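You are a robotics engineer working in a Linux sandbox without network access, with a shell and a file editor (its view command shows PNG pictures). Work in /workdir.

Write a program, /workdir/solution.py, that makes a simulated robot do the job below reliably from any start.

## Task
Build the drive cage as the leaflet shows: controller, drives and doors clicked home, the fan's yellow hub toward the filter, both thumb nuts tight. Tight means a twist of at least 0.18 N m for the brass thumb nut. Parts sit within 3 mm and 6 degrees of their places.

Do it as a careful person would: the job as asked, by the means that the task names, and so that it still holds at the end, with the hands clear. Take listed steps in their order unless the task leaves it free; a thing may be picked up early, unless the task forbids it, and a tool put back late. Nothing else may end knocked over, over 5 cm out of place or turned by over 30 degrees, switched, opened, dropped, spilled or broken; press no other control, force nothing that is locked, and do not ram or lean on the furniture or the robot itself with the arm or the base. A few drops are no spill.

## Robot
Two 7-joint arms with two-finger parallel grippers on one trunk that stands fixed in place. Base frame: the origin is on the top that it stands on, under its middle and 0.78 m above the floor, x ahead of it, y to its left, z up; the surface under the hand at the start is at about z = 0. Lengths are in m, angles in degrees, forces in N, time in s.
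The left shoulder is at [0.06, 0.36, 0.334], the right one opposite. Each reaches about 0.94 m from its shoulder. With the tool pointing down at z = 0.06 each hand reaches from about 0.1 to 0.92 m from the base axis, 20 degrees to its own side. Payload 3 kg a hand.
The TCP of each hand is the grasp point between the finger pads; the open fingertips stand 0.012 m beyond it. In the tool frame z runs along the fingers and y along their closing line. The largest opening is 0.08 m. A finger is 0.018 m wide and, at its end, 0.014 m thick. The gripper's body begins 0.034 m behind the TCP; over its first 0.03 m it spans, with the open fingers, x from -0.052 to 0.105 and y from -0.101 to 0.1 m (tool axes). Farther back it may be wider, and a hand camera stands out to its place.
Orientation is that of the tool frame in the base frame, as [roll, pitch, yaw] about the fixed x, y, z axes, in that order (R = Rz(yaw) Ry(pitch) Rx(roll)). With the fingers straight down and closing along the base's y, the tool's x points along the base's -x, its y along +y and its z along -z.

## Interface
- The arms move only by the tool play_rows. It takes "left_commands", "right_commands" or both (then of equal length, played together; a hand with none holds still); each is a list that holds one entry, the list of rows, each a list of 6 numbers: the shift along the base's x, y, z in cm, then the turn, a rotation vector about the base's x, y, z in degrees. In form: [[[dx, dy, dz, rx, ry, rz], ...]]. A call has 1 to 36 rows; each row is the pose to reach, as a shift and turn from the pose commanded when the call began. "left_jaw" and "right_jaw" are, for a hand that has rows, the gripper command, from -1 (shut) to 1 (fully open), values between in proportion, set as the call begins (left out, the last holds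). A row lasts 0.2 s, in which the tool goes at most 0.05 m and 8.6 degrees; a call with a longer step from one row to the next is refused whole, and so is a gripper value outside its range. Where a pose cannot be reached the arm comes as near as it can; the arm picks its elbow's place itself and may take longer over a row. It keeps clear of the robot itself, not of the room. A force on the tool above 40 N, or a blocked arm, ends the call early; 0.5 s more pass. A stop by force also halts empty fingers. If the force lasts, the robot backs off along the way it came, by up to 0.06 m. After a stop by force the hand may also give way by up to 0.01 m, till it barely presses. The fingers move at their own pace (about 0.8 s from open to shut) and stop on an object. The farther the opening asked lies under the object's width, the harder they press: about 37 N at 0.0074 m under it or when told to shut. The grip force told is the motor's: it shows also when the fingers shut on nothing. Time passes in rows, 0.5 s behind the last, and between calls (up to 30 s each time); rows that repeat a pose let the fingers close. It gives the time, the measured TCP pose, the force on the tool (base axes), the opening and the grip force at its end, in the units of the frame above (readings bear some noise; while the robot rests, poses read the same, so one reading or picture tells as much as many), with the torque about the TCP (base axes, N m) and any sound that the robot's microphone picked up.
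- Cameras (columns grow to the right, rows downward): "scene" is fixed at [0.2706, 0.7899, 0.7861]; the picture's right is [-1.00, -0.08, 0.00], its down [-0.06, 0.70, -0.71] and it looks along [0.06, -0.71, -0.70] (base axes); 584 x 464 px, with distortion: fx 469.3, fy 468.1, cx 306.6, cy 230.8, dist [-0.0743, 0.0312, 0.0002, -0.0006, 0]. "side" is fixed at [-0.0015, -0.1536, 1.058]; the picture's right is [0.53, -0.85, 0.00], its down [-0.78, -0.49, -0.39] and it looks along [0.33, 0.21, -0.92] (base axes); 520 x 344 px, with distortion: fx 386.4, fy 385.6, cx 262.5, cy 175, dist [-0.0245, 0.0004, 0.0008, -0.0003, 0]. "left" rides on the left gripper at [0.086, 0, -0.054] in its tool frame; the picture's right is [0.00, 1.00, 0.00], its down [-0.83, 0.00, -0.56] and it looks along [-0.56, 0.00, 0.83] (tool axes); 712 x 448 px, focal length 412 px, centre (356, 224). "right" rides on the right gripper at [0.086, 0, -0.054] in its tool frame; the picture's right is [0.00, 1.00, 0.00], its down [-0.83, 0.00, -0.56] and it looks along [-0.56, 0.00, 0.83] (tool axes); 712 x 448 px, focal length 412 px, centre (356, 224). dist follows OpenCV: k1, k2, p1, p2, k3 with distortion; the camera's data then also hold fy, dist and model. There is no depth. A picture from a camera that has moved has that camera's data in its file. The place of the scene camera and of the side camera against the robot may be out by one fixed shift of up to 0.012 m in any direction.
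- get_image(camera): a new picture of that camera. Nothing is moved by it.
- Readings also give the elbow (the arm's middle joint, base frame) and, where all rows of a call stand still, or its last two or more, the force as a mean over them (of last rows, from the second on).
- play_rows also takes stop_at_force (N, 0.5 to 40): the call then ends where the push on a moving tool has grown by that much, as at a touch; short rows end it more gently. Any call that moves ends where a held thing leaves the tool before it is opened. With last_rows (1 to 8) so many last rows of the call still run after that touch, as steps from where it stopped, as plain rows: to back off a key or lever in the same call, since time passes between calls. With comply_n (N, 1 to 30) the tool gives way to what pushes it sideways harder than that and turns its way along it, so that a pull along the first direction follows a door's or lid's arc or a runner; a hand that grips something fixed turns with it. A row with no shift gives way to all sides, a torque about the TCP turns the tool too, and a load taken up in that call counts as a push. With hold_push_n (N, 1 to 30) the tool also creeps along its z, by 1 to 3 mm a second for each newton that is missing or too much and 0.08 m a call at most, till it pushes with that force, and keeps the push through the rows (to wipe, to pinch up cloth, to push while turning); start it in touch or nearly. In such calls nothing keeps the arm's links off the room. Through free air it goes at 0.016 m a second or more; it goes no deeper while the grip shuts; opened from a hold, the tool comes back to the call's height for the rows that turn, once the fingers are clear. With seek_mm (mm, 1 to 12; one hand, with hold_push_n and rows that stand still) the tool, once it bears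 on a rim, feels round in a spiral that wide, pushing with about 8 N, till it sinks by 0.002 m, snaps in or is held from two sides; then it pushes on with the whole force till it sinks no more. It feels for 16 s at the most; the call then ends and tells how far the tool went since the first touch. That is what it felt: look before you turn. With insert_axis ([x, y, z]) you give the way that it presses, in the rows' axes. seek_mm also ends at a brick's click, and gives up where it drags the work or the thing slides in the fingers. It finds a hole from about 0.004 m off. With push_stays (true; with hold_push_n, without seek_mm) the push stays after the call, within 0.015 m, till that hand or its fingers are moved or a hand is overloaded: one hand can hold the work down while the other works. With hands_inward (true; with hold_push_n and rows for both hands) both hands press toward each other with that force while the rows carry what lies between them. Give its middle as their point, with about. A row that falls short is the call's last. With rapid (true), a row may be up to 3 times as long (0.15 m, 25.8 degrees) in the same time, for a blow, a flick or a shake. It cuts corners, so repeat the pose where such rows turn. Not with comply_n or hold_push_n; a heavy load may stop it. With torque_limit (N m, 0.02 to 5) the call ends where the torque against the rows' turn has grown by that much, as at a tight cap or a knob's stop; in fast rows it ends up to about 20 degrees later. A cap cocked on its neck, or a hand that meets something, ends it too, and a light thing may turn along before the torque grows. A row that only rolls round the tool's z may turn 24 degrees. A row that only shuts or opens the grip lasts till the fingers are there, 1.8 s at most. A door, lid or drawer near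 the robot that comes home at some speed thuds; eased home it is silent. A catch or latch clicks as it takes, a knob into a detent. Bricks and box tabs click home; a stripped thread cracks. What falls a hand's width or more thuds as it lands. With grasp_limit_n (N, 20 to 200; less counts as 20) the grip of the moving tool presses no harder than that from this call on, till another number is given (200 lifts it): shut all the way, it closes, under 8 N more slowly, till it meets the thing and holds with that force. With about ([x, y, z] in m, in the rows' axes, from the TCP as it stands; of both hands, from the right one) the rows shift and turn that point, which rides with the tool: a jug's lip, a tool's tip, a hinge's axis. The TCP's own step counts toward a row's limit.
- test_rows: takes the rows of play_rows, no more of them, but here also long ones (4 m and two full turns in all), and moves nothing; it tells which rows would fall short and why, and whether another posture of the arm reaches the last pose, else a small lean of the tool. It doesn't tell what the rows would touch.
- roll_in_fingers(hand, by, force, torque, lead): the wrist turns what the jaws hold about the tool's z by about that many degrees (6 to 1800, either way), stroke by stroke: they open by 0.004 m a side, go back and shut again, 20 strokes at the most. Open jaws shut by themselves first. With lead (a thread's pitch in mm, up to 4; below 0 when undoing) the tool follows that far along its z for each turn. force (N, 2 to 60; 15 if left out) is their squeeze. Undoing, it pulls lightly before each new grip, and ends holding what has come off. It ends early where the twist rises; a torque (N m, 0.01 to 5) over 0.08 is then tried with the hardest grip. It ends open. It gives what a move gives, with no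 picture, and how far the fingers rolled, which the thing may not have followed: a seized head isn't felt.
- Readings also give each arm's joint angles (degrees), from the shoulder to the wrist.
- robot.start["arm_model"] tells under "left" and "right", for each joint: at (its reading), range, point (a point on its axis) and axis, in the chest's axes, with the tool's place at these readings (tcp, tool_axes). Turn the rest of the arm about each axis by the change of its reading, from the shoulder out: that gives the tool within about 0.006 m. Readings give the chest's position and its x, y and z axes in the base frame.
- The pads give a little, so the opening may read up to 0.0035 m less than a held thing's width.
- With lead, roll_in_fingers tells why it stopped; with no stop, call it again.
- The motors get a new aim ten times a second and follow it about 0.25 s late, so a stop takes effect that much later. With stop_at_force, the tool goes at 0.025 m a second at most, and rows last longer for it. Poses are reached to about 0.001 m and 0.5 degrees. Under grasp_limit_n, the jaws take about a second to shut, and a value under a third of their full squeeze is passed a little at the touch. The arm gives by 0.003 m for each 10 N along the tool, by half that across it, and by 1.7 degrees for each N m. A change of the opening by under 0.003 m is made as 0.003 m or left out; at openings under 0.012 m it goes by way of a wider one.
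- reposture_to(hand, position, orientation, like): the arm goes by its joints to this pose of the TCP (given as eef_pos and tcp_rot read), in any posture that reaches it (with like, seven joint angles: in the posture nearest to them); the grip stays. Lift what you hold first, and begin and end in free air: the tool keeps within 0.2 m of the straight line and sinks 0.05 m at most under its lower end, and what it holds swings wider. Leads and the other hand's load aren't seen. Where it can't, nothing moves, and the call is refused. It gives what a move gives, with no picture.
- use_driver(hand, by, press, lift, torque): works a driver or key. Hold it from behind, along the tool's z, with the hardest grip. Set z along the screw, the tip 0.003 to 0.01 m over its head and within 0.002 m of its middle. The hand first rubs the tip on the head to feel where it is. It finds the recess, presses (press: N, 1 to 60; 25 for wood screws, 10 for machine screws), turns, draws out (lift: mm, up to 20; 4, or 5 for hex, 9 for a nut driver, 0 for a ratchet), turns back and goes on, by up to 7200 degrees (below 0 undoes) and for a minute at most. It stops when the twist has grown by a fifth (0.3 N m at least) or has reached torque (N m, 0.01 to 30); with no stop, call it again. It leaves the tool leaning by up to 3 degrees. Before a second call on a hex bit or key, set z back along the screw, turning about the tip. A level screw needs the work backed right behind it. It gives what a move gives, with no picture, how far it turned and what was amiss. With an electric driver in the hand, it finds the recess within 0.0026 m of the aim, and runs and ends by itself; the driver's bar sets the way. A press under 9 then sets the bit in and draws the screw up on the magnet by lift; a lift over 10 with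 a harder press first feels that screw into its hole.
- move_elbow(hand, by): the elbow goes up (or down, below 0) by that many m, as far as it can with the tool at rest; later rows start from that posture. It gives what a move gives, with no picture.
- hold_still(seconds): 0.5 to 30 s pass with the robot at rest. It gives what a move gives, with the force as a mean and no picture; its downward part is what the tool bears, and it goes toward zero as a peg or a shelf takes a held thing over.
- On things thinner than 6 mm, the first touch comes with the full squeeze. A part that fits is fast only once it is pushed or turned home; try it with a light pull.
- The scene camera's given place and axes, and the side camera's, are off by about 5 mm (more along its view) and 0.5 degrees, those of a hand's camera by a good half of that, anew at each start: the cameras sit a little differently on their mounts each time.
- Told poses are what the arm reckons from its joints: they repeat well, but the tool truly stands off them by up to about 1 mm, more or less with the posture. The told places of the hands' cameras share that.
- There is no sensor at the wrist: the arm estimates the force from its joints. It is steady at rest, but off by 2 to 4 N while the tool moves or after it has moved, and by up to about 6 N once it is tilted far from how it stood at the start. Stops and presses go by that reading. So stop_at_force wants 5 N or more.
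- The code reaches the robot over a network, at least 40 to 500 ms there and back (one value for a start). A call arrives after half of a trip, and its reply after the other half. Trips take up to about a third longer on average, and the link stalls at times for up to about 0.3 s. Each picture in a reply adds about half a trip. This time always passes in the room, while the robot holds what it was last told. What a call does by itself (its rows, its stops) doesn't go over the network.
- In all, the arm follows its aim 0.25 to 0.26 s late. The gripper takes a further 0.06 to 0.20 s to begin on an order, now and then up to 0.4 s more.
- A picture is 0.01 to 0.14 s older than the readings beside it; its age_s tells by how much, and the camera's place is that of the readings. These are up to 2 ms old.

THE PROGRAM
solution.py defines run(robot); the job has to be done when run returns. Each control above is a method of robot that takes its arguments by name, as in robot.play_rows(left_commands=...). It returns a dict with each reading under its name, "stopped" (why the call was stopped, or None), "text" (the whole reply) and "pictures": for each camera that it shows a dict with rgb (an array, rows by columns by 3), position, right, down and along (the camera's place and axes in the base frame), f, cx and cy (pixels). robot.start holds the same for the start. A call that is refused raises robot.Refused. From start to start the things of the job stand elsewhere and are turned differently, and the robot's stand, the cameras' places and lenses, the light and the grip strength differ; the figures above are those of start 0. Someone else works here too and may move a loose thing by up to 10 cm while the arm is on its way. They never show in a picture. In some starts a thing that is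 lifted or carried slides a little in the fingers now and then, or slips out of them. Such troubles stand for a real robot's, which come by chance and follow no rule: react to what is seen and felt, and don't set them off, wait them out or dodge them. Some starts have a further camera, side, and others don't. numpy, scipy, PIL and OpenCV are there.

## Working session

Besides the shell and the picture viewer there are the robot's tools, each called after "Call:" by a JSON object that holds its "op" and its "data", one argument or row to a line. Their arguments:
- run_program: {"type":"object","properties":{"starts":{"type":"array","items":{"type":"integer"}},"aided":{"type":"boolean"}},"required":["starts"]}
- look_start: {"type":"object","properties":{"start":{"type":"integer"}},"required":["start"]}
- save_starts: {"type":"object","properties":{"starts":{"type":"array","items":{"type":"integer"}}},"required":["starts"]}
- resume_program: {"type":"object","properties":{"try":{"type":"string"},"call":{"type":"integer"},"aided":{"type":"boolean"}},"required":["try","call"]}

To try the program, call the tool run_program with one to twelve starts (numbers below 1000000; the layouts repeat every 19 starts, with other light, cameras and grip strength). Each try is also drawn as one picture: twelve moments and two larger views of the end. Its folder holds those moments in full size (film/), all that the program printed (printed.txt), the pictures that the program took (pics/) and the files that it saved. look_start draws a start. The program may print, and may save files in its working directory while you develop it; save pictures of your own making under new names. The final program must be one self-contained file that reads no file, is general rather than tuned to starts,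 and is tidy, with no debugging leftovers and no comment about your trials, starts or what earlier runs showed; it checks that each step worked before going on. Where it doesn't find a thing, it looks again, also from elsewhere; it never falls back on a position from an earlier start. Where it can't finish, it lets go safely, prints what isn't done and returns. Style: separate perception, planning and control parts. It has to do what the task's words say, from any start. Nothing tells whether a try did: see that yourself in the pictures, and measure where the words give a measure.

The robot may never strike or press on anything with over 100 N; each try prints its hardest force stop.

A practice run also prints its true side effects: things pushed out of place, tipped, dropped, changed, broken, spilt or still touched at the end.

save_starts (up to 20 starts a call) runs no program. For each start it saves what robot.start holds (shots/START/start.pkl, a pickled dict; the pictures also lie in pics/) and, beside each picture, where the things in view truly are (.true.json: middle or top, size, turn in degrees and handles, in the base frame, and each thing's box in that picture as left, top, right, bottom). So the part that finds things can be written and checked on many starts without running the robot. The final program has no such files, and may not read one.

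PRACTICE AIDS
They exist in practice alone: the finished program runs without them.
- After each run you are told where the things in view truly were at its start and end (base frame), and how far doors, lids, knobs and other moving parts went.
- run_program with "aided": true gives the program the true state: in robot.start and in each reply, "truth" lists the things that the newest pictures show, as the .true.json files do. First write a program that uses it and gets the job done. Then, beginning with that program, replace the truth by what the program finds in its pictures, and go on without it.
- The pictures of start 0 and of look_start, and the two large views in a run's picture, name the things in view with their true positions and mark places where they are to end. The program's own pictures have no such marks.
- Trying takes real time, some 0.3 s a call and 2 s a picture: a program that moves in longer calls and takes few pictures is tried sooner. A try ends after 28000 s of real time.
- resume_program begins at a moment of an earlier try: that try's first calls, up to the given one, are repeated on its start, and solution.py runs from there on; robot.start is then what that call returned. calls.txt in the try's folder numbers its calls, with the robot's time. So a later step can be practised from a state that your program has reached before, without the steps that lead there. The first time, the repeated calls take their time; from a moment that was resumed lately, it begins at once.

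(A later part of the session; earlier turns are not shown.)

```bash
cd /workdir; cat src/k_job.py
```

```text
# --- The job.

SURVEY = ((0.36, 0.37, 5), (0.17, 0.13, -15), (0.36, 0.12, 0), (0.56, 0.15, 18))  # x, y to the arm's side, pitch
SEARCH_ORDER = ("bar", "door", "controller", "filter", "drive", "fan", "nut")  # the easiest to tell first
TOUCH, PUSHES = 12.0, (20.0, 27.0, 33.0)  # newtons: a stop at a touch, and pushes that click a part home
ATTEMPTS = 10
SEATED = 0.0022  # a part that is seen less than this over its seat is in it


class Surveyor:
    """Points the hand cameras at the table to find the parts."""

    def __init__(self, scene, vision, planner, motion):
        self.scene, self.vision, self.planner, self.motion = scene, vision, planner, motion

    def snap(self, arm):
        picture = self.motion.snap(arm)
        if arm.hand in self.vision.greys:
            picture.balance(self.vision.greys[arm.hand])
        return picture

    def look(self, target, views, arms=None, without=()):
        """A list with the picture from the first view that an empty hand can take; empty if there is none."""
        for arm in arms or sorted(self.motion.arms, key=lambda a: -a.side * target[1]):
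            ways = self.planner.viewings(arm, np.array(target), views, self.scene.solid_room(without))
            if not arm.load and self.motion.reach_any(ways):
                return [self.snap(arm)]
        return []

    def survey(self, needed):
        """Finds the cage and the parts, and calibrates the cameras."""
        scene, vision, pictures = self.scene, self.vision, []
        for arm in self.motion.arms:
            own = [picture for x, y, pitch in SURVEY for picture in self.look(
                (x, y * arm.side, 0), [(d, yaw, pitch) for yaw, d in grid((0, 20, -20), (0.5, 0.55))], [arm])]
            vision.learn_camera(arm.hand, arm.mount, own)
            pictures += own
        scans = vision.scans(pictures)
        for kind in ("cage", "leaflet"):
            vision.discover(scans, kind, 1)
        if not scene.of_kind("cage"):
            self.search("cage", (0.35, 0.0))
        scene.extent = table_extent(scans, scene.cage.pose[:2, 3], scene.extent)
        log("extent", np.array(scene.extent))  #D
        middle = carry(scene.cage.pose, (0, 0, 0.1))
        around = [picture for arm, yaw in grid(self.motion.arms, (-75, 0, 75, 150)) for picture in self.look(
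            middle, [(d, arm.side * yaw + more, 20) for more, d in grid((0, -15, 15), (0.3, 0.35))], [arm], [scene.cage])]
        vision.calibrate(around)
        pictures += around
        scans = vision.scans(pictures)
        for kind in SEARCH_ORDER:
            vision.discover(scans, kind, needed.count(kind))
        scene.surveyed = True
        del scans
        for thing in scene.parts():
            vision.polish(thing, pictures)
        log_scene(self)  #D
        for thing in sorted(scene.parts(), key=lambda t: t.merit):
            if thing.merit < 0.55:
                self.inspect(thing)
        for kind in SEARCH_ORDER:
            for _ in range(needed.count(kind) - len(scene.of_kind(kind))):
                likely = scene.of_kind(kind) or scene.of_kind("drive" if kind in ("controller", "filter") else "bar")
                self.search(kind, (likely or [scene.cage])[0].pose[:2, 3])
        vision.find_rests(pictures)
        log_scene(self)  #D

    def close_views(self, target, without, distances=(0.28, 0.36)):
        """Pictures of a point from two sides."""
        return [picture for yaws in ((-40, -70, -10, -100), (40, 70, 100, 10)) for picture in self.look(
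            target, [(d, yaw, pitch) for pitch, d, yaw in itertools.product((25, 10, -10), distances, yaws)], without=without)]

    def inspect(self, thing):
        """Looks closely at a loose thing. Where it isn't there, it is struck from the scene."""
        pictures = self.close_views(carry(thing.pose, thing.shape.centre), [thing])
        if pictures and not self.vision.track(thing, pictures):
            self.scene.things.remove(thing)
        return thing in self.scene.things

    def settle_facing(self, thing):
        """Looks at a plate's face to tell which way it is turned."""
        target, normal = carry(thing.pose, thing.shape.centre), heading(thing.pose)
        for side in (180, 0):
            pictures = self.look(target, [(d, (normal + side + more + 180) % 360 - 180, pitch) for pitch, more, d in
                                          itertools.product((35, 22), (0, 25, -25, 45, -45), (0.26, 0.34))], without=[thing])
            if pictures and self.vision.faces_right_way(thing, pictures):
                thing.facing_known = True
                return
        raise Trouble(f"can't tell which way the {thing.kind} faces")

    def cage_views(self, place):
        """Yields growing lists of pictures of a place: from where the hands are, then from more sides."""
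        pictures = [self.snap(arm) for arm in self.motion.arms if not arm.load]
        yield pictures
        target = carry(self.scene.cage.pose, [*place.pose[:2, 3], RIM * MM])
        for yaws in ((-60, -90, -30), (60, 90, 30), (0, 180)):
            pictures = pictures + self.look(target, [(d, yaw, pitch) for pitch, d, yaw in itertools.product(
                (25, 10), (0.24, 0.3), yaws)], without=self.scene.things)
            yield pictures[-3:]

    def height_over_seat(self, thing):
        """How far over its seat a part is seen. Where it isn't seen in its place at all, it counts as lost."""
        for pictures in self.cage_views(thing.place):
            rise = self.vision.rise_in_place(thing, pictures)
            if rise is not None:
                log_truth(thing)  #D
                return rise
        self.scene.lose(thing)
        raise Trouble("it isn't in its place")

    def find_again(self, lost, places):
        """Finds a lost part: in a free place that it may have fallen into, or else on the table."""
        cage = self.scene.cage
        for place in places:
            seat = Thing(lost.kind, cage.pose @ place.pose)
            if (place.kind == lost.kind != "nut" and not self.scene.occupant(place)
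                    and np.linalg.norm((seat.pose - lost.pose)[:2, 3]) < 0.04):
                seat.place = place
                if any(self.vision.rise_in_place(seat, pictures) is not None
                       for pictures in itertools.islice(self.cage_views(place), 2)):
                    self.scene.things.append(seat)
                    break
        else:
            self.search(lost.kind, lost.pose[:2, 3])
        self.scene.lost.remove(lost)

    def search_views(self, near):
        """Yields lists of pictures of the table, from a point outward."""
        yield self.close_views((*near, 0.02), self.scene.things, (0.36, 0.44))
        (low, far), (right, left) = self.scene.extent
        spots = grid(np.linspace(max(low, 0.08), far - 0.2, 3), np.linspace(right + 0.12, left - 0.12, 4))
        for yaws, spot in grid(((0, 30, -30), (90, -90, 60, -60)), sorted(spots, key=lambda s: np.linalg.norm(s - near))):
            yield self.look((*spot, 0.0), [(d, yaw, pitch) for pitch, d, yaw in itertools.product(
                (5, 25, -15), (0.4, 0.5), yaws)], without=self.scene.things)

    def search(self, kind, near):
        """Looks over the table until one more thing of a kind is found."""
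        for pictures in filter(None, self.search_views(np.array(near))):
            for thing in self.vision.discover(self.vision.scans(pictures), kind, 1):
                log("found", kind, thing.merit, thing.pose)  #D
                if kind == "cage" or len(pictures) > 1 and self.vision.track(thing, pictures) or self.inspect(thing):
                    return thing
        raise Trouble(f"the {kind} can't be found")


class Handler:
    """Picks parts up and sets them down."""

    def __init__(self, scene, vision, planner, motion, surveyor):
        self.scene, self.vision, self.planner, self.motion, self.surveyor = scene, vision, planner, motion, surveyor
        self.last_arm = None

    def pick(self, thing, grasp, way):
        """Takes a part, following it in the hand's pictures. Returns early where it has to be planned anew."""
        arm, motion, planned = way.arm, self.motion, thing.pose
        log("pick", thing.kind, arm.hand, thing.pose, "hold", grasp.hold, grasp.opening)  #D
        thing.tries.append((arm, grasp.family))
        motion.set_fingers(arm, grasp.opening)
        motion.reach(way)
        pictures, away = [], unit((way.poses[0] - way.poses[1])[:3, 3])
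        for back in (0.055, 0.015):
            pictures.append(self.surveyor.snap(arm))
            if not self.vision.track(thing, pictures) and not self.vision.track(thing, pictures[-1:]):
                self.scene.lose(thing)
                raise Trouble("it isn't where it was")
            log_truth(thing)  #D
            grasp = self.planner.grasp_again(arm, thing, grasp, planned)
            if grasp is None:
                return motion.rise(arm)
            if not motion.move(arm, shift(*away * back) @ thing.pose @ grasp.hold, step=0.02, opening=grasp.opening,
                               guard=TOUCH + 3):
                raise Trouble("the hand met something")
        if not motion.move(arm, thing.pose @ grasp.hold, step=0.005, guard=TOUCH):
            raise Trouble("the fingers met something")
        motion.move(arm, arm.aim, opening=0.0)
        log(" grip", arm.gap / MM, grasp.width / MM, arm.force)  #D
        if not grasp.fits(arm.gap):
            motion.move(arm, arm.aim, opening=grasp.opening)
            raise Trouble("the fingers didn't close on it")
        thing.pose = swivelled(thing.pose, grasp.skew, arm.tool[:3, 3])
        arm.take(thing, grasp)
        self.last_arm = arm
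        if not motion.move(arm, shift(z=0.025) @ arm.aim, step=0.005, guard=TOUCH + 6):
            self.release(arm)
            raise Trouble("it doesn't come up freely")
        thing.tries = []
        motion.move(arm, raised(arm.aim, arm.gear()), step=0.03)

    def measure(self, arm, observer=None):
        """Finds out how the held part sits in the fingers."""
        thing = arm.load
        pictures = [self.surveyor.snap(a) for a in (arm, observer) if a]
        sights = [self.vision.anchored(p, [thing]) if observer else self.vision.sight(p, [thing]) for p in pictures]
        fit = self.vision.held_pose(thing, arm.tool, sights)
        log(" held", fit.support, fit.count, inverse(thing.pose) @ fit.pose)  #D
        if fit.support < 0.4 or not arm.holds_well():
            thing.doubts += 1
            raise Trouble("it can't be made out in the fingers")
        thing.pose = fit.pose
        arm.take(thing, arm.grasp)
        log_truth(thing)  #D

    def set_down(self, arm, place):
        """Lays the held part on the table, so that it can be taken in a better way."""
        thing, motion = arm.load, self.motion
        if not arm.grasp.rough:
            self.measure(arm)
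        plan = next(filter(None, (self.planner.setting_down(arm, thing, arm.grasp, place, aim) for aim in AIMS)), None)
        if plan is None:
            return self.put_away(arm)
        pose, way = plan
        log("set down", pose)  #D
        motion.reach(way)
        if not motion.move(arm, shift(z=0.015) @ way.poses[1], step=0.02, guard=TOUCH):
            thing.doubts += 1
            raise Trouble("it met something on the way down")
        motion.move(arm, way.poses[1], step=0.005, guard=TOUCH)
        self.release(arm)
        thing.pose = pose
        motion.move(arm, way.poses[2], step=0.02)

    def put_away(self, arm):
        """Lowers what the fingers hold, however it sits in them, until it touches the table, and lets go."""
        thing, motion = arm.load, self.motion
        way = motion.reach_any(self.planner.lowerings(arm, thing))
        if way is None:
            raise Trouble("there is no room to set it down")
        log("put away", way.poses[1])  #D
        motion.move(arm, way.poses[1], step=0.005, guard=TOUCH)
        arm.load = arm.grasp = None
        self.scene.lose(thing)
        motion.move(arm, arm.aim, opening=min(0.08, arm.gap + 0.03))
        motion.move(arm, way.poses[0], step=0.02)

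    def release(self, arm):
        opening = arm.grasp.released()
        if not arm.holds_well():
            raise Trouble("it has slid in the fingers")
        arm.load = arm.grasp = None
        self.motion.move(arm, arm.aim, opening=opening)

    def recover(self):
        """Notes what has left the fingers, brings both hands up into free air, and gets rid of a doubtful hold."""
        for arm in self.motion.arms:
            if arm.load and arm.gap < EMPTY_GAP:
                self.scene.lose(arm.load)
                arm.load = arm.grasp = None
            self.motion.rise(arm)
        for arm in self.motion.arms:
            if arm.load and (arm.load.doubts > 1 or not arm.holds_well()):
                self.put_away(arm)


class Job:
    """Takes the parts to their places one after the other."""

    def __init__(self, robot):
        self.scene, self.arms = Scene(), [Arm(hand, robot.start) for hand in HANDS]
        self.vision, self.planner = Vision(self.scene), Planner(self.scene, self.arms)
        self.motion = Motion(robot, self.arms, self.planner)
        self.surveyor = Surveyor(self.scene, self.vision, self.planner, self.motion)
        self.handler = Handler(self.scene, self.vision, self.planner, self.motion, self.surveyor)
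        self.places, self.done, self.clicks_before = leaflet_places(), 0, 0

    def build(self):
        if not self.scene.surveyed:
            self.surveyor.survey([place.kind for place in self.places])
        for place in self.places[self.done:]:
            self.fill(place)
            self.done += 1

    def fill(self, place):
        """Gets a part into a place and home, trying anew after each trouble."""
        for attempt in range(ATTEMPTS):
            try:
                log("=== fill", place.kind, place.pose[0, 3] / MM)  #D
                if attempt:
                    self.handler.recover()
                for _ in range(12):
                    if self.scene.occupant(place):
                        return self.seat(self.scene.occupant(place))
                    self.advance(place)
                raise Trouble("no hand gets a good hold of it")
            except Trouble as trouble:
                log("TROUBLE", trouble)  #D
                print(f"{place.kind}: {trouble}")
        raise Trouble(f"the {place.kind} doesn't go into its place")

    def advance(self, place):
        """Takes the next step toward filling a place."""
        arm = next((arm for arm in self.arms if arm.load), None)
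        loose = [thing for thing in self.scene.of_kind(place.kind) if thing.place is None]
        if arm and not arm.grasp.rough and self.planner.placing(arm, place.kind, arm.grasp, place):
            self.insert(arm, place)
        elif arm:
            self.handler.set_down(arm, place)
        elif self.scene.lost:
            self.surveyor.find_again(self.scene.lost[0], self.places[self.done:])
        elif place.kind in ("controller", "fan") and not loose[0].facing_known:
            self.surveyor.settle_facing(loose[0])
        else:
            self.handler.pick(*self.planner.next_pick(loose, place, self.handler.last_arm))

    def insert(self, arm, place):
        """Lines the held part up over its place, lowers it into the cage and lets go."""
        thing, motion, handler = arm.load, self.motion, self.handler
        motion.reach(way := self.planner.placing(arm, place.kind, arm.grasp, place))
        view = motion.reach_any(self.planner.observings(way, place), may_disturb=False)
        observer = view and view.arm
        log(" observer", observer and observer.tool)  #D
        seated = self.scene.cage.pose @ place.pose @ way.symmetry
        hover = shift(z=place.entry + HOVER) @ seated
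        handler.measure(arm, observer)
        way = self.planner.placing(arm, place.kind, arm.grasp, place, [way.symmetry])
        if way is None:
            return
        if not motion.move(arm, way.poses[0], guard=TOUCH + 6) or not motion.move(arm, way.poses[1], step=0.015, guard=TOUCH):
            thing.doubts += 1
            raise Trouble("it met something over the cage")
        for _ in range(3):
            handler.measure(arm, observer)
            miss = np.linalg.norm(carry(thing.pose, thing.shape.corners) - carry(hover, thing.shape.corners), axis=1).max()
            log(" miss", miss / MM, inverse(hover) @ thing.pose)  #D
            rise = self.planner.lowest_rise(arm, arm.grasp, place, seated)
            if rise is None or miss > 0.02:
                return motion.rise(arm)
            motion.move(arm, hover @ arm.grasp.hold, step=0.012, guard=TOUCH)
            if miss < 2.5 * MM:
                break
        self.clicks_before = motion.clicks
        motion.move(arm, shift(z=rise + (MM if place.clicks else 0)) @ seated @ arm.grasp.hold, step=0.005, guard=TOUCH)
        height = thing.pose[2, 3] - seated[2, 3]
        log(" lowered", height / MM, rise / MM, arm.force)  #D
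        if height > rise + 3 * MM:
            thing.doubts += 1
            raise Trouble("it caught on the way in")
        if place.kind == "nut":
            return self.start_nut(arm, place)
        handler.release(arm)
        thing.pose, thing.place = seated, place
        motion.move(arm, shift(z=0.02) @ arm.aim, step=0.01)
        motion.move(arm, raised(arm.aim, arm.gear()))

    def seat(self, thing):
        """Gets a part that is in its place all the way home; one that won't go there is to be taken out again."""
        place = thing.place
        for attempt in range(4):
            rise = self.surveyor.height_over_seat(thing)
            clicked = self.motion.clicks > self.clicks_before or attempt > 1
            if rise < SEATED and (clicked or not place.clicks) and (thing.kind != "nut" or thing.tight):
                return
            if thing.kind == "nut":
                self.tighten(thing, rise)
            elif attempt < 3 and self.press(thing, rise) and rise < SEATED:
                return
        if thing.kind != "nut":
            thing.pose, thing.place = shift(z=rise) @ thing.pose, None
        raise Trouble("it doesn't go home")

    def press(self, thing, rise):
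        """Presses on a part with the shut fingertips. Returns whether it clicked."""
        motion = self.motion
        way = self.planner.pressing(thing, rise, self.handler.last_arm)
        if way is None:
            raise Trouble("no hand can press it")
        arm, (above, touch, home) = way.arm, way.poses
        motion.reach(way)
        motion.set_fingers(arm, 0.0)
        motion.move(arm, shift(z=0.006) @ touch, step=0.01, guard=TOUCH)
        for push in PUSHES if thing.place.clicks else (TOUCH,):
            if motion.clicks == self.clicks_before or not thing.place.clicks:
                motion.move(arm, shift(z=-0.016) @ home, step=0.001, guard=push)
                log(" pressed", push, (arm.tool[2, 3] - home[2, 3]) / MM, arm.force, motion.clicks - self.clicks_before)  #D
                motion.move(arm, shift(z=0.005) @ arm.aim)
        motion.move(arm, shift(z=0.02) @ touch, step=0.02)
        motion.move(arm, above)
        return motion.clicks > self.clicks_before

    def start_nut(self, arm, place):
        """Turns the held nut onto the thread of its stud."""
        thing, motion = arm.load, self.motion
        if not arm.holds_well():
            raise Trouble("it has left the fingers")
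        arm.load = arm.grasp = None
        thing.pose, thing.place = self.scene.cage.pose @ place.pose, place
        motion.screw(arm, 540)
        motion.move(arm, shift(z=0.03) @ arm.aim, step=0.01, opening=NUT_OPENING)
        motion.move(arm, raised(arm.aim, arm.gear()))

    def tighten(self, thing, rise):
        """Runs a started nut down until its twist rises."""
        motion = self.motion
        way = self.planner.screwing(thing, rise, self.handler.last_arm)
        if way is None:
            raise Trouble("no hand can turn it")
        arm = way.arm
        motion.reach(way)
        motion.set_fingers(arm, NUT_OPENING)
        if not motion.move(arm, way.poses[1], step=0.01, guard=TOUCH):
            raise Trouble("the fingers met something")
        thing.tight = motion.screw(arm, np.clip(360 * (rise / MM / NUT_LEAD + 1.5), 540, 1800))
        log_nut(self, arm, thing)  #D
        motion.move(arm, arm.aim, opening=NUT_OPENING)
        motion.move(arm, shift(z=0.03) @ arm.aim, step=0.01)
        motion.move(arm, raised(arm.aim, arm.gear()))

    def finish(self):
        """Sets down what is still held, and takes both hands clear."""
        for _ in range(3):
            try:
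                self.handler.recover()
                for arm in self.arms:
                    if arm.load:
                        self.handler.put_away(arm)
                for arm in self.arms:
                    self.motion.park(arm)
                return
            except Trouble as trouble:
                print(f"Clearing up: {trouble}")


def run(robot):
    job = Job(robot)
    log_begin(job, robot)  #D
    try:
        job.build()
        print("The drive cage is built.")
    except Trouble as trouble:
        print(f"Stopped: {trouble}")
        print("Not done:", ", ".join(place.kind for place in job.places[job.done:]))
    job.finish()
```

```bash
cd /workdir; cat dev/debug.py dev/lib.py dev/ed.py dev/build.py dev/lg.sh dev/par.sh dev/rs.sh
```

```text
import pickle, time, os, glob, traceback
import warnings; warnings.filterwarnings("ignore", message="Gimbal")
np.set_printoptions(precision=2, suppress=True, linewidth=170)
DEV = dict(t=0.0, truth=[], log=open('log.txt', 'w'), rec=open('record.pkl', 'wb'), n=0, t0=time.time())
TRUE_NAMES = {'controller': 'controller board', 'drive': 'slim drive', 'fan': 'cage fan', 'filter': 'dust filter', 'door': 'bay door', 'bar': 'lock bar', 'nut': 'brass thumb nut'}
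def fmt(v):
    if isinstance(v, np.ndarray) and v.shape == (4, 4):
        return "<%s|%s>" % (" ".join("%.1f" % x for x in v[:3, 3] * 1e3), " ".join("%.1f" % x for x in Rotation.from_matrix(v[:3, :3]).as_euler('xyz', degrees=True)))
    return "%.2f" % v if isinstance(v, (float, np.floating)) else str(v)
def log(*a):
    print("[%.0f %.0f]" % (DEV['t'], time.time() - DEV['t0']), *map(fmt, a), file=DEV['log'], flush=True)
def dev_state():
    j = DEV['job']; th = j.scene.things
    def g(x): return None if x is None else dict(x.__dict__)
    return dict(t=DEV['t'], things=[(t.kind, t.pose, t.merit, None if t.place is None else j.places.index(t.place), {k: v for k, v in t.__dict__.items() if isinstance(v, (bool, int, float)) and k != 'merit'}) for t in th],
                extent=j.scene.extent, surveyed=j.scene.surveyed, mounts=j.vision.mounts, greys=j.vision.greys, done=j.done, clicks=j.motion.clicks,
                job={k: v for k, v in j.__dict__.items() if isinstance(v, (bool, int, float, dict)) }, lost=[(t.kind, t.pose) for t in j.scene.lost],
                arms=[dict(aim=a.aim, tool=a.tool, q=a.q, gap=a.gap, mount=a.mount, load=th.index(a.load) if a.load in th else None, grasp=g(a.grasp)) for a in j.arms])
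def dev_restore(j, s, readings=False):
    j.scene.things = []
    for kind, pose, merit, place, more in s['things']:
        t = Thing(kind, pose, merit); t.place = None if place is None else j.places[place]; t.__dict__.update(more); j.scene.things.append(t)
    j.scene.extent, j.scene.surveyed, j.vision.mounts, j.vision.greys, j.done, j.motion.clicks = s['extent'], s['surveyed'], s['mounts'], s['greys'], s['done'], s['clicks']
    j.__dict__.update(s['job']); j.scene.lost = [Thing(*t) for t in s.get('lost', [])]
    for a, d in zip(j.arms, s['arms']):
        a.aim, a.mount = d['aim'], d['mount']
        if readings: a.tool, a.q, a.gap = d['tool'], d['q'], d['gap']
        if d['load'] is not None:
            a.load = j.scene.things[d['load']]; a.grasp = Grasp(None, 0, 0); a.grasp.__dict__.update(d['grasp'])
def dev_records(folder):
    out = []
    with open(folder + '/record.pkl', 'rb') as f:
        while True:
            try: out.append(pickle.load(f))
            except (EOFError, pickle.UnpicklingError): return out
def log_before():
    pickle.dump(('state', dev_state()), DEV['rec']); DEV['rec'].flush()
def log_reply(control, reply):
    DEV['t'] = reply['t']; DEV['reply'] = reply
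    head = reply['text'][:reply['text'].index('t: ')].strip()
    extra = {k: v for k, v in reply.items() if k not in DEV['keys'] and k != 'truth' and 'joints allow' not in k and 'mean force' not in k and 'stopped in' not in k and 'stops so far' not in k and 'stopped (' not in k}
    if head or extra or reply['stopped']:
        log('   !', control, (head or reply['stopped'] or '').replace("; the commanded pose now lies on the row's line, as far along as the tool got", ' (line)').replace('the force on the tool changed by as much as was asked', 'FORCE'), extra or '', *[a.force for a in DEV['job'].arms])
def log_picture(reply, picture):
    data = reply['pictures'][picture.hand]; DEV['truth'] = reply.get('truth', []); DEV['n'] += 1
    small = {k: v for k, v in data.items() if k != 'rgb'}; small['png'] = cv2.imencode('.png', np.asarray(data['rgb'], np.uint8))[1]
    picture.n = DEV['n']; log('    pic', DEV['n'], picture.hand)
    pickle.dump(('picture', DEV['n'], small, picture.hand, picture.tool, picture.gap, picture.robot, DEV['truth'], dev_state()), DEV['rec']); DEV['rec'].flush()
    DEV.setdefault('seen', []).append(DEV['truth'])
def nearest_truth(thing, truth):
    c = [t for t in truth if t['name'] == TRUE_NAMES.get(thing.kind)]
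    if not c: return ''
    t = min(c, key=lambda t: np.linalg.norm(np.array(t['centre']) - thing.pose[:3, 3]))
    return "err %s yaw %s tilt %s" % (np.round((thing.pose[:3, 3] - t['centre']) * 1e3, 1), t['yaw'], t['tilt'])
def log_truth(thing):
    if DEV['truth']: log('      truth', thing.kind, nearest_truth(thing, DEV['truth']))
def log_nut(job, arm, thing): pass
def log_scene(s):
    truth = [t for ts in DEV.get('seen', []) for t in ts]
    for t in s.scene.things: log('   ', t.kind, t.merit, t.pose, nearest_truth(t, truth))
def log_begin(job, robot):
    DEV['job'] = job; DEV['keys'] = set(robot.start) | {'arm_model'}; DEV['t'] = robot.start['t']
    if robot.start['t'] > 0.01:
        states = [r[1] for r in dev_records('/workdir/runs/' + open('/workdir/dev/resume.txt').read().strip()) if r[0] == 'state']
        s = min(states, key=lambda s: abs(s['t'] - robot.start['t'])); log('resumed at', s['t'], robot.start['t'])
        dev_restore(job, s)
real_run = run
def run(robot):
    if robot.start['t'] > 0.01:
        first = pickle.load(open('/workdir/runs/' + open('/workdir/dev/resume.txt').read().strip() + '/start.pkl', 'rb'))
        robot.start['arm_model'] = first['arm_model']; robot.start['pictures'] = first['pictures']
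    pickle.dump({k: v for k, v in robot.start.items()}, open('start.pkl', 'wb'))
    try: real_run(robot)
    except SystemExit: log_before()
    except Exception: log(traceback.format_exc()); print(traceback.format_exc()[-900:])
    print('real time %.0f s, robot %.0f s, %d pictures' % (time.time() - DEV['t0'], DEV['t'], DEV['n']))
import glob, pickle, json, sys, os, time, tempfile
for _f in sorted(glob.glob('/workdir/src/*.py')): exec(compile(open(_f).read(), _f, 'exec'), globals())
_cwd=os.getcwd(); os.chdir(tempfile.mkdtemp()); exec(compile(open('/workdir/dev/debug.py').read(),'debug','exec'),globals()); os.chdir(_cwd)
DEV['log']=sys.stdout
def log_before(): pass
class Still:
    class Refused(Exception): pass
    def __init__(s,start): s.start=start
def folder(run): return sorted(glob.glob('/workdir/runs/%s*'%run))[0]
_R={}
def records(run):
    if run not in _R: _R[run]=dev_records(folder(run))
    return _R[run]
def job_at(run,t=None,n=None):
    """the Job as it was at robot time t, or when picture n was taken"""
    R=records(run); j=Job(Still(pickle.load(open(folder(run)+'/start.pkl','rb')))); DEV['job']=j
    s=[r for r in R if r[0]=='picture' and r[1]==n][0][-1] if n else min([r[1] for r in R if r[0]=='state'][::-1],key=lambda s:abs(s['t']-t))
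    dev_restore(j,s,True); return j
def picture(run,n,greys=None):
    R=records(run); _,_,d,hand,tool,gap,robot,truth,s=[r for r in R if r[0]=='picture' and r[1]==n][0]
    o=s['arms'][1-HANDS.index(hand)]; d=dict(d,rgb=cv2.imdecode(d['png'],1))
    p=Picture(d,hand,tool,gap,[(fingers_shape(gap),tool),(fingers_shape(o['gap']),o['tool']),(PALM_SHAPE,o['tool'])],robot); p.truth=truth; p.n=n
    if greys is None: greys=[r for r in R if r[0]=='picture'][-1][-1]['greys']
    if greys: p.balance(greys[hand])
    return p
def upright(im): return cv2.rotate(im,cv2.ROTATE_180)
def to8(rgb,gamma=1.4): return np.ascontiguousarray((255*np.clip(rgb/255,0,1)**(1/gamma)).astype(np.uint8)[...,::-1])
def plain(p,s=.7):
    im=cv2.resize(upright(to8(p.rgb)),None,fx=s,fy=s,interpolation=cv2.INTER_AREA); cv2.putText(im,'%d %s'%(p.n,p.hand),(4,14),0,.45,(0,255,255)); return im
def show(outlines,poses,s=2,crop=True,pad=20):
    o=outlines[0]; im=cv2.resize(to8(o.sight.picture.rgb,1.5),None,fx=s,fy=s,interpolation=cv2.INTER_CUBIC); al=[]
    for o,T in zip(outlines,poses):
        px=o.pixels(T); m=o.matched(T); al.append(px)
        for u,g in zip((px+.5)*s-.5,m): cv2.circle(im,tuple(np.round(u*8).astype(int)),8,(0,255,255) if g else (255,0,255),-1,cv2.LINE_AA,3)
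    al=np.vstack(al)
    if crop and len(al):
        lo=np.maximum((al.min(0)-pad)*s,0).astype(int); hi=((al.max(0)+pad)*s).astype(int); im=im[lo[1]:hi[1],lo[0]:hi[0]]
    return upright(im)
def crop(p,sight,point,half=60,s=3):
    u=p.project(carry(inverse(sight.camera),point)); x,y=np.clip(u,half,p.size-half).astype(int)
    im=upright(cv2.resize(to8(p.rgb[y-half:y+half,x-half:x+half],1.5),None,fx=s,fy=s,interpolation=cv2.INTER_CUBIC)); cv2.putText(im,'%d %s'%(p.n,p.hand),(4,14),0,.45,(0,255,255)); return im
def sheet(ims,out='/workdir/v/a.png',width=1500):
    rows=[];cur=[];w=0
    for i in ims:
        if w+i.shape[1]>width and cur: rows.append(cur);cur=[];w=0
        cur.append(i[:,:width]);w+=i.shape[1]
    rows.append(cur); R=[]; width=max(sum(i.shape[1] for i in r) for r in rows)
    for r in rows:
        H=max(i.shape[0] for i in r); x=np.hstack([cv2.copyMakeBorder(i,0,H-i.shape[0],0,0,0) for i in r]); R.append(cv2.copyMakeBorder(x,0,0,0,width-x.shape[1],0))
    if os.path.exists(out): os.remove(out)
    cv2.imwrite(out,np.vstack(R))
def draw_boxes(im,B,proj,col=(0,255,255)):
    sg=np.array(list(itertools.product((-1,1),repeat=3)))
    for c,A,h in zip(B.centres,B.axes,B.halves):
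        X=c+(sg*h)@A.T
        for i in range(8):
            for j in range(i):
                if np.abs(sg[i]-sg[j]).sum()==2:
                    u,ok=proj(X[i]+np.linspace(0,1,8)[:,None]*(X[j]-X[i])); u=u[ok]
                    if len(u)>1: cv2.polylines(im,[np.round(u).astype(np.int32)],False,col,1,cv2.LINE_AA)
def ortho_sheet(sc,things,res=.0025):
    x,y=np.meshgrid(np.arange(.9,-.08,-res),np.arange(.8,-.7,-res),indexing='ij'); X=np.stack([x,y,0*x],-1); im=np.zeros(x.shape+(3,),np.uint8); best=np.full(x.shape,9.)
    for s in sc:
        p=s.sight.picture; l=carry(s.to_camera,X); px=p.project(l); at,seen=s.read(X); ok=p.shows(px)&(s.reach[at]>0); d=np.linalg.norm(X[...,:2]-s.sight.camera[:2,3],axis=-1); m=ok&(d<best); best[m]=d[m]
        im[m]=np.clip(p.rgb[at][m]*1.3,0,255)[:,::-1]
    for t in things:
        c=carry(t.pose,t.shape.corners); u=np.c_[(.8-c[:,1])/res,(.9-c[:,0])/res].astype(np.int32); cv2.polylines(im,[cv2.convexHull(u)],True,(255,0,255),1); cv2.putText(im,'%s%.2f'%(t.kind[:2],t.merit),tuple(int(w) for w in u.min(0)),0,.38,(0,255,255))
    return im

def match_truth(things,truth):
    out=[]; seen=[]
    for t in truth:
        if t['name'] in TRUE_NAMES.values() and not any(o['name']==t['name'] and np.allclose(o['centre'],t['centre'],atol=.003) for o in seen): seen.append(t)
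    left=list(seen)
    for th in things:
        if th.kind not in TRUE_NAMES: continue
        c=[t for t in left if t['name']==TRUE_NAMES[th.kind] and np.linalg.norm(th.pose[:3,3]-t['centre'])<.008]
        if c: left.remove(c[0]); out.append('%s%.2f'%(th.kind[:2],th.merit))
        else: out.append('FALSE-%s%.2f(%d,%d,%d|%d)'%(th.kind,th.merit,*(th.pose[:3,3]*1e3),tilt_of(th.pose)))
    return ' '.join(out+['MISS-%s(%d,%d,%d|%d)'%(t['name'].split()[-1],*(np.array(t['centre'])*1e3),t['tilt']) for t in left])
def survey_state(run):
    """job after calibration, with the survey's pictures"""
    R=records(run); P=[r for r in R if r[0]=='picture']
    lines=open(folder(run)+'/log.txt').read().split('mount left')[0]; n=lines.count('    pic ')
    j=job_at(run,n=n); ps=[picture(run,i+1,j.vision.greys) for i in range(n)]
    for a in j.arms:
        own=[p for p in ps[:8] if p.hand==a.hand][:4]
        j.vision.told[a.hand]=a.mount; f=j.vision.fingers[a.hand]=copy.copy(own[0]); f.rgb=np.mean([p.rgb for p in own],axis=0)
    k=lines.split('extent')[0].count('    pic ')
    j.vision.calibrate(ps[k:]); _R.clear()
    return j,ps
import glob
def _find(f,a):
    if '/' in f: return f
    hits=[x for x in sorted(glob.glob('/workdir/src/*.py')) if a in open(x).read()]
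    own=[x for x in hits if x.split('/')[-1].startswith(f)]
    assert own or len(hits)==1,(f,a,hits)
    return (own or hits)[0]
def sub(f,a,b,n=1):
    f=_find(f,a); s=open(f).read(); assert a in s,(f,a); open(f,'w').write(s.replace(a,b,n))
def between(f,a,b,new):
    f=_find(f,a); s=open(f).read(); i=s.index(a); j=s.index(b,i+1) if b else len(s); open(f,'w').write(s[:i]+new+s[j:])
import glob,sys,re
# usage: build.py [final] [extra files appended]
s=''.join(open(f).read() for f in sorted(glob.glob('/workdir/src/*.py')))
if 'final' in sys.argv: s=''.join(l for l in s.splitlines(True) if not l.rstrip().endswith('#D'))
else: s+=''.join('\n\n'+open(f).read() for f in ['/workdir/dev/debug.py']+sys.argv[1:])
compile(s,'solution.py','exec'); open('/workdir/solution.py','w').write(s); print(len(s.splitlines()),'lines')
#!/bin/bash
# lg.sh RUN [from-time] [to-time]: condensed log
grep -v -E "    pic| swing|anchor" /workdir/runs/$1*/log.txt | awk -v a=${2:-0} -v b=${3:-99999} '{t=substr($1,2)+0; if($1 !~ /^\[/ || (t>=a && t<=b)) print}' | cut -c1-${W:-170}
#!/bin/bash
# par.sh case...: the harness on two cores
export OMP_NUM_THREADS=1
printf '%s\n' "$@" | xargs -P 2 -n 1 timeout ${TO:-500} python3 /workdir/dev/sim.py
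#!/bin/bash
# rs.sh RUN TIME: prepare a resume; prints the calls near that time
d=$(basename /workdir/runs/$1*); echo $d > /workdir/dev/resume.txt; python3 /workdir/dev/build.py $3; echo $d; awk -v t=$2 '$2>t-3 && $2<t+3' /workdir/runs/$d/calls.txt
```

```bash
cd /workdir; cat dev/sim.py; ls runs; df -h /workdir | tail -1
```

```text
"""offline kinematic harness: sim.py LAYOUT[:SEED] ... ; env SLIP, MOVE, FROM, V"""
exec(open('/workdir/dev/lib.py').read())
import types
SLIP=float(os.environ.get('SLIP',0)); MOVE=float(os.environ.get('MOVE',0))
class Body:
    def __init__(s,kind,pose): s.kind,s.pose,s.place,s.rise,s.shape,s.tight=kind,pose.copy(),None,0,SHAPES[kind],False
    def boxes(s): return HULLS[s.kind].at(s.pose)
class Fake:
    class Refused(Exception): pass
    def __init__(s,start,state,seed):
        s.start=start; s.t=state['t']; s.rng=np.random.default_rng(seed); s.arms={h:Arm(h,start) for h in HANDS}; s.notes=[]
        for a,d in zip(s.arms.values(),state['arms']): a.q,a.gap=np.array(d['q']),d['gap']; a.aim=a.tool=d['tool']; s.step(a,a.tool) if setattr(a,'load',None) is None else 0; a.fall=None
        s.bodies=[Body(k,p) for k,p,*_ in state['things']]; s.cage=s.bodies[0]; s.extent=state['extent']; s.calls=0; s.drops=0; s.picks=0
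        cy=s.cage.pose[1,3]; s.table=((-.05,.80),(cy-.605,cy+.48))
    def note(s,*a): s.notes.append(' '.join(map(fmt,a))); log('  ##',*a)
    def reply(s,stopped=None,text='',heard=None):
        r=dict(stopped=stopped,text=text+'t: ',t=s.t); s.calls+=1
        if heard: r['heard']=heard
        for h,a in s.arms.items():
            r.update({h+'_joint angles':a.q,h+'_finger_gap':a.gap,h+'_force':np.zeros(3),h+'_eef_pos':a.tool[:3,3],h+'_tcp_rot':Rotation.from_matrix(a.tool[:3,:3]).as_euler('xyz',degrees=True)})
        return r
    def setq(s,a,q):
        a.q=q; a.tool=a.linkage.state(q)[0][0]
        if a.load: a.load.pose=a.tool@inverse(a.hold)
    def check(s,a,what):
        o=[x for x in s.arms.values() if x is not a][0]
        hand=(PALM.grown(-3)+finger_boxes(a.gap)).at(a.tool); links=a.body.boxes(a.q,slice(1,None)).grown(-8); load=a.load.boxes() if a.load else NO_BOXES
        things=[(b.kind,b.boxes()) for b in s.bodies if b is not a.load]+[('mast',MAST),('bases',a.body.base+o.body.base),('other',o.body.boxes(o.q).grown(-8)+(PALM+finger_boxes(o.gap)).at(o.tool)),
            ('table',Boxes.spanning((pm(2000),pm(2000),(-200,-1)))),('wall',Boxes.spanning((pm(2000),(s.table[1][0]/MM-600,s.table[1][0]/MM-150),pm(2000))))]
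        allb=sum((b for _,b in things),NO_BOXES)
        for name,mine in (('hand',hand),('links',links),('load',load)):
            if mine.clearance(allb)<-1.2*MM:
                for k,b in things:
                    c=mine.clearance(b)
                    if c<-1.2*MM and not(name=='load' and (k=='cage' and a.load.pose[2,3]>.06 and tilt_of(a.load.pose)<5 or k.endswith('rest') and tilt_of(a.load.pose)<5)) and (name,k) not in s.seen and not(name=='hand' and a.gap<.001 and k in PRESS_POINTS and what=='rows'):
                        s.seen.add((name,k)); s.note('COLLISION',what,a.hand,name,k,c/MM,a.tool)
    def land(s,b,spread,tumble):
        R=b.pose[:3,:3]; st=[x for x in STANCES[b.kind] if x.steady]
        if tumble: st=[x for x in st if x.tilt>0 or b.kind in('bar','nut')]; stance=st[s.rng.integers(len(st))]; yaw=s.rng.uniform(0,360)
        else: stance=max(STANCES[b.kind],key=lambda x:(b.pose@inverse(x.pose))[2,2]); yaw=heading(b.pose@inverse(stance.pose))
        room=sum((o.boxes() for o in s.bodies if o is not b),MAST+s.arms['left'].body.base+s.arms['right'].body.base)
        for k in range(400):
            xy=b.pose[:2,3]+s.rng.normal(size=2)*(spread+k*.0005); p=stance.placed(*xy,0,yaw)
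            if HULLS[b.kind].at(p).clearance(room)>0 and all(lo+.03<v<hi-.03 for v,(lo,hi) in zip(xy,s.table)): break
        b.pose=p
    def let_go(s,a,fell=False):
        b,a.load,a.fall=a.load,None,None
        for pl in s.job.places:
            for sym in pl.symmetries:
                d=inverse(s.cage.pose@pl.pose@sym)@b.pose
                if pl.kind==b.kind and np.linalg.norm(d[:2,3])<.003 and gap_between(d,np.eye(4))[1]<5 and d[2,3]<pl.entry+.01*fell:
                    b.place=pl; b.rise=.0062 if b.kind=='nut' else .0011*pl.clicks; b.pose=shift(z=b.rise)@s.cage.pose@pl.pose@sym; return
        low=carry(b.pose,b.shape.corners)[:,2].min()
        if low>.03 and not fell: s.note('LETGO HIGH',b.kind,b.pose)
        s.land(b,.02 if low>.03 else 0,low>.03)
        if fell: s.drops+=1; log('  ## fell',b.kind,b.pose)
    def jaw(s,a,v):
        want=(v+1)*.04
        if a.load and want>a.gap+MM: s.let_go(a)
        if a.load: return
        for b in s.bodies:
            if b.kind in TRUE_NAMES and want<a.gap and np.linalg.norm(b.pose[:3,3]-a.tool[:3,3])<.13:
                if want==0 and _near_is(b,a): b.pose=swivelled(b.pose,W.skew,a.tool[:3,3])
                l=carry(inverse(a.tool)@b.pose,skin_of(b.kind)); l=l[(np.abs(l[:,0])<.009)&(l[:,2]>-.0065)&(l[:,2]<.0122)&(np.abs(l[:,1])<a.gap/2+.002)]
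                if len(l)>3 and np.ptp(l[:,1])>want:
                    b.pose=shift(*(a.tool[:3,1]*-(l[:,1].max()+l[:,1].min())/2))@b.pose
                    a.gap=np.ptp(l[:,1])-.0008; a.load=b; b.place=None; a.hold=inverse(b.pose)@a.tool; s.picks+=1
                    a.fall=s.rng.integers(2,7) if s.rng.random()<SLIP else None; a.slide=s.rng.random()<SLIP; return
        a.gap=want
    def meddle(s,a):
        if a.load and a.load.pose[2,3]>.16 and a.slide:
            a.slide=False; a.hold=a.hold@turn('y',s.rng.uniform(-6,6))@shift(s.rng.uniform(-.002,.002),0,-s.rng.uniform(0,.004)); s.setq(a,a.q); log('  ## slid')
        if a.load and a.fall is not None:
            a.fall-=1
            if a.fall<=0 and a.load.pose[2,3]>.05: s.let_go(a,True); a.gap=0.; return True
        if s.rng.random()<MOVE:
            c=[b for b in s.bodies if b.kind in('door','nut') and b.place is None and all(b is not x.load and np.linalg.norm(x.tool[:3,3]-b.pose[:3,3])>.15 for x in s.arms.values())]
            if c: b=c[s.rng.integers(len(c))]; s.land(b,.05,False); log('  ## moved',b.kind,b.pose)
    def step(s,a,goal):
        q=a.q; L=a.linkage
        for _ in range(8):
            (tool,),(points,),(axes,)=L.state(q); e=np.r_[goal[:3,3]-tool[:3,3],cv2.Rodrigues(goal[:3,:3]@tool[:3,:3].T)[0].ravel()]
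            if np.linalg.norm(e)<2e-5: break
            J=np.c_[np.cross(axes,tool[:3,3]-points),axes].T; q=np.clip(q+np.clip(np.degrees(J.T@np.linalg.solve(J@J.T+1e-5*np.eye(6),e)),-12,12),L.range[:,0],L.range[:,1])
        s.setq(a,q)
    def play_rows(s,stop_at_force=None,**k):
        h=[h for h in HANDS if h+'_commands' in k][0]; a=s.arms[h]; rows=k[h+'_commands'][0]; A=a.aim; s.seen=set(); s.t+=.5+.2*len(rows)
        if h+'_jaw' in k: s.jaw(a,k[h+'_jaw'])
        for r in rows:
            P=frame(A[:3,3]+np.array(r[:3])/100,cv2.Rodrigues(np.radians(r[3:]))[0]@A[:3,:3]); s.step(a,P); a.aim=P
            stop="the force on the tool changed by as much as was asked; the commanded pose now lies on the row's line"
            if stop_at_force and a.gap<.001 and not a.load:
                for b in s.bodies:
                    if b.place and b.kind!='nut':
                        top=carry(b.pose,np.array(PRESS_POINTS[b.kind])*MM)
                        if np.linalg.norm(top[:2]-a.tool[:2,3])<.004 and a.tool[2,3]-FINGERTIP<top[2]:
                            snap=b.rise>0 and stop_at_force>15
                            if snap: b.pose=shift(z=-b.rise)@b.pose; b.rise=0
                            return s.reply(stop,heard='snap' if snap else None)
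            if stop_at_force and a.load and carry(a.load.pose,a.load.shape.corners)[:,2].min()<-MM and r[2]<0: return s.reply(stop)
            s.check(a,'rows')
        if gap_between(a.aim,a.tool)[0]>.003: s.note('SHORT',h,a.aim,a.q)
        if s.meddle(a): a.aim=a.tool; return s.reply('the held thing left the tool')
        return s.reply()
    def reposture_to(s,hand,position,orientation,like):
        a=s.arms[hand]; o=[x for x in s.arms.values() if x is not a][0]; q0=a.q; q1=np.array(like); s.seen=set()
        path=q0+np.linspace(0,1,2+int(np.abs(q1-q0).max()/4))[:,None]*(q1-q0)
        if (a.body.boxes(path,slice(1,None))+PALM.at(a.linkage.state(path)[0])).clearance(o.body.boxes(o.q)+PALM.at(o.tool))<0: s.note('refused',hand); raise s.Refused()
        for q in path: s.setq(a,q); s.check(a,'swing')
        a.aim=frame(position,Rotation.from_euler('xyz',orientation,degrees=True).as_matrix()); s.step(a,a.aim); s.t+=.75+np.abs(q1-q0).max()/38
        s.meddle(a); return s.reply()
    def roll_in_fingers(s,hand,by,**k):
        a=s.arms[hand]; s.t+=by/15
        if a.load: s.let_go(a)
        b=min([b for b in s.bodies if b.kind=='nut'],key=lambda b:np.linalg.norm(b.pose[:3,3]-a.tool[:3,3]))
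        d=min(b.rise,min(by,940)/360*MM); b.rise-=d; b.pose=shift(z=-d)@b.pose; s.step(a,shift(z=-d)@a.aim); a.aim=a.tool; a.gap=.032; b.tight=b.rise<1e-6
        return s.reply(text='the twist at the wrist rose to the torque asked for' if b.tight else '')
    def hold_still(s,seconds): return s.reply()
    def visible(s,b,p):
        a=s.arms[p.hand]; cam=p.tool@a.mount; c=carry(b.pose,b.shape.centre); l=carry(inverse(cam),c)
        if l[2]<.02 or abs(l[0]/l[2])>.8 or abs(l[1]/l[2])>.5: return False
        for aim in [c]+list(carry(b.pose,b.shape.corners[::3]))[:6]:
            d=np.linalg.norm(aim-cam[:3,3]); pts=cam[:3,3]+np.linspace(.1,1-.012/d,40)[:,None]*(aim-cam[:3,3])
            room=sum((o.boxes() for o in s.bodies if o is not b and not o.kind.endswith('rest')),p.around)
            if Boxes.dots(pts).clearance(room)>0: return True
        return False
W=None
def _near_is(b,a): return W.target is not None and np.allclose(W.target.pose,b.pose,atol=1e-4)
_again=Planner.grasp_again
def _grasp_again(self,arm,thing,*a):
    W.target=Thing(thing.kind,thing.pose.copy()); g=_again(self,arm,thing,*a); W.skew=g.skew if g else 0; return g
Planner.grasp_again=_grasp_again
def _snap(self,arm):
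    o=self.planner.partner(arm); W.t+=.3; W.pics+=1
    return types.SimpleNamespace(hand=arm.hand,tool=arm.tool,gap=arm.gap,around=MAST+arm.body.base+o.body.base+o.boxes(),balance=lambda g:None)
Motion.snap=_snap
def _near(thing,within): 
    c=[b for b in W.bodies if b.kind==thing.kind and np.linalg.norm(b.pose[:3,3]-thing.pose[:3,3])<within]
    return min(c,key=lambda b:np.linalg.norm(b.pose[:3,3]-thing.pose[:3,3])) if c else None
def _track(self,thing,pictures):
    b=_near(thing,.014)
    if not b or not any(W.visible(b,p) for p in pictures) or b.kind!='nut' and gap_between(b.pose,thing.pose)[1]>20: return False
    thing.pose=b.pose.copy(); return True
def _discover(self,scans,kind,count,region=None):
    out=[]
    for b in W.bodies:
        if len(out)<count and b.kind==kind and b.place is None and not any(t.kind==kind and np.linalg.norm(t.pose[:3,3]-b.pose[:3,3])<.01 for t in self.scene.things) and any(W.visible(b,p) for p in scans):
            out.append(Thing(kind,b.pose.copy())); self.scene.things.append(out[-1])
    return out
def _rise(self,thing,pictures):
    b=[b for b in W.bodies if b.place is thing.place]
    return b[0].rise if b and any(W.visible(b[0],p) for p in pictures) else None
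def _held(thing,tool,sights):
    b=[a.load for a in W.arms.values() if a.load]
    return types.SimpleNamespace(pose=b[0].pose.copy() if b else thing.pose,support=.9*len(b),count=99)
Vision.track,Vision.discover,Vision.rise_in_place,Vision.held_pose=_track,_discover,_rise,staticmethod(_held)
Vision.scans=lambda s,p,without=():p; Vision.sight=Vision.anchored=lambda s,p,without=():p; Vision.faces_right_way=lambda s,t,p:True
if os.path.exists('/workdir/dev/sim_more.py'): exec(open('/workdir/dev/sim_more.py').read())
def log_reply(c,r): DEV['t']=r['t']
def simulate(k,seed=0,prepare=None):
    global W
    start,state=pickle.load(open('/workdir/dev/states/%d.pkl'%k,'rb')); W=Fake(start,state,seed*100+k); W.pics=0; W.target=None; j=W.job=Job(W); dev_restore(j,state,True); j.done=0
    for a in j.arms: a.read(W.reply()); a.aim=a.tool
    DEV.update(job=j,t=W.t,t0=time.time(),log=open('/tmp/sim_%d_%d.log'%(k,seed),'w'))
    for pl in j.places[:int(os.environ.get('FROM',0))]:
        t=[t for t in j.scene.things if t.kind==pl.kind and t.place is None][0]; b=_near(t,.001); t.pose=j.scene.cage.pose@pl.pose; b.pose=t.pose.copy(); t.place=b.place=pl; j.done+=1
    if prepare: prepare(j)
    t0=time.process_time(); out='OK'; troubles=[]
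    global print
    print=lambda *a,**k:(troubles.append(' '.join(map(str,a))) if 'file' not in k else __builtins__.print(*a,**k))
    try: j.build()
    except Trouble as t: out='FAILED at %d: %s'%(j.done,t)
    except Exception: out=traceback.format_exc()[-700:]
    else: j.finish()
    del print
    if out=='OK' and not all(b.place and b.rise<1e-6 for b in W.bodies if b.kind in TRUE_NAMES): out='WRONG'
    import collections
    print('%d:%d'%(k,seed),out,'| cpu %.0f robot %.0f calls %d pics %d picks %d drops %d'%(time.process_time()-t0,W.t,W.calls,W.pics,W.picks,W.drops),dict(collections.Counter(troubles)),flush=True)
    for n in W.notes[:int(os.environ.get('V',4))]: print('     ',n[:170])
    return j
if __name__=='__main__' and sys.argv[0].endswith('sim.py'):
    for a in sys.argv[1:]: simulate(*map(int,a.split(':')))
002_start0
003_start0
004_start0
005_start0
006_start0
007_start0
008_start0
009_start0
010_start0
011_start0
012_start0
013_start0
013_start1
013_start2
013_start3
013_start4
013_start5
013_start6
014_start0
015_start0
016_start0
017_start0
018_start0
019_start0
020_start0
021_start0
022_start1
023_start1
024_start10
024_start2
024_start3
024_start4
024_start5
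024_start6
024_start7
024_start8
024_start9
025_start11
025_start12
025_start13
025_start14
025_start15
025_start16
026_start0
026_start17
026_start18
026_start3
026_start5
026_start6
027_start0
027_start5
027_start7
028_start1
028_start2
028_start3
028_start4
028_start6
028_start8
029_start3
/dev/vda        252G  4.3G   77G   6% /
```

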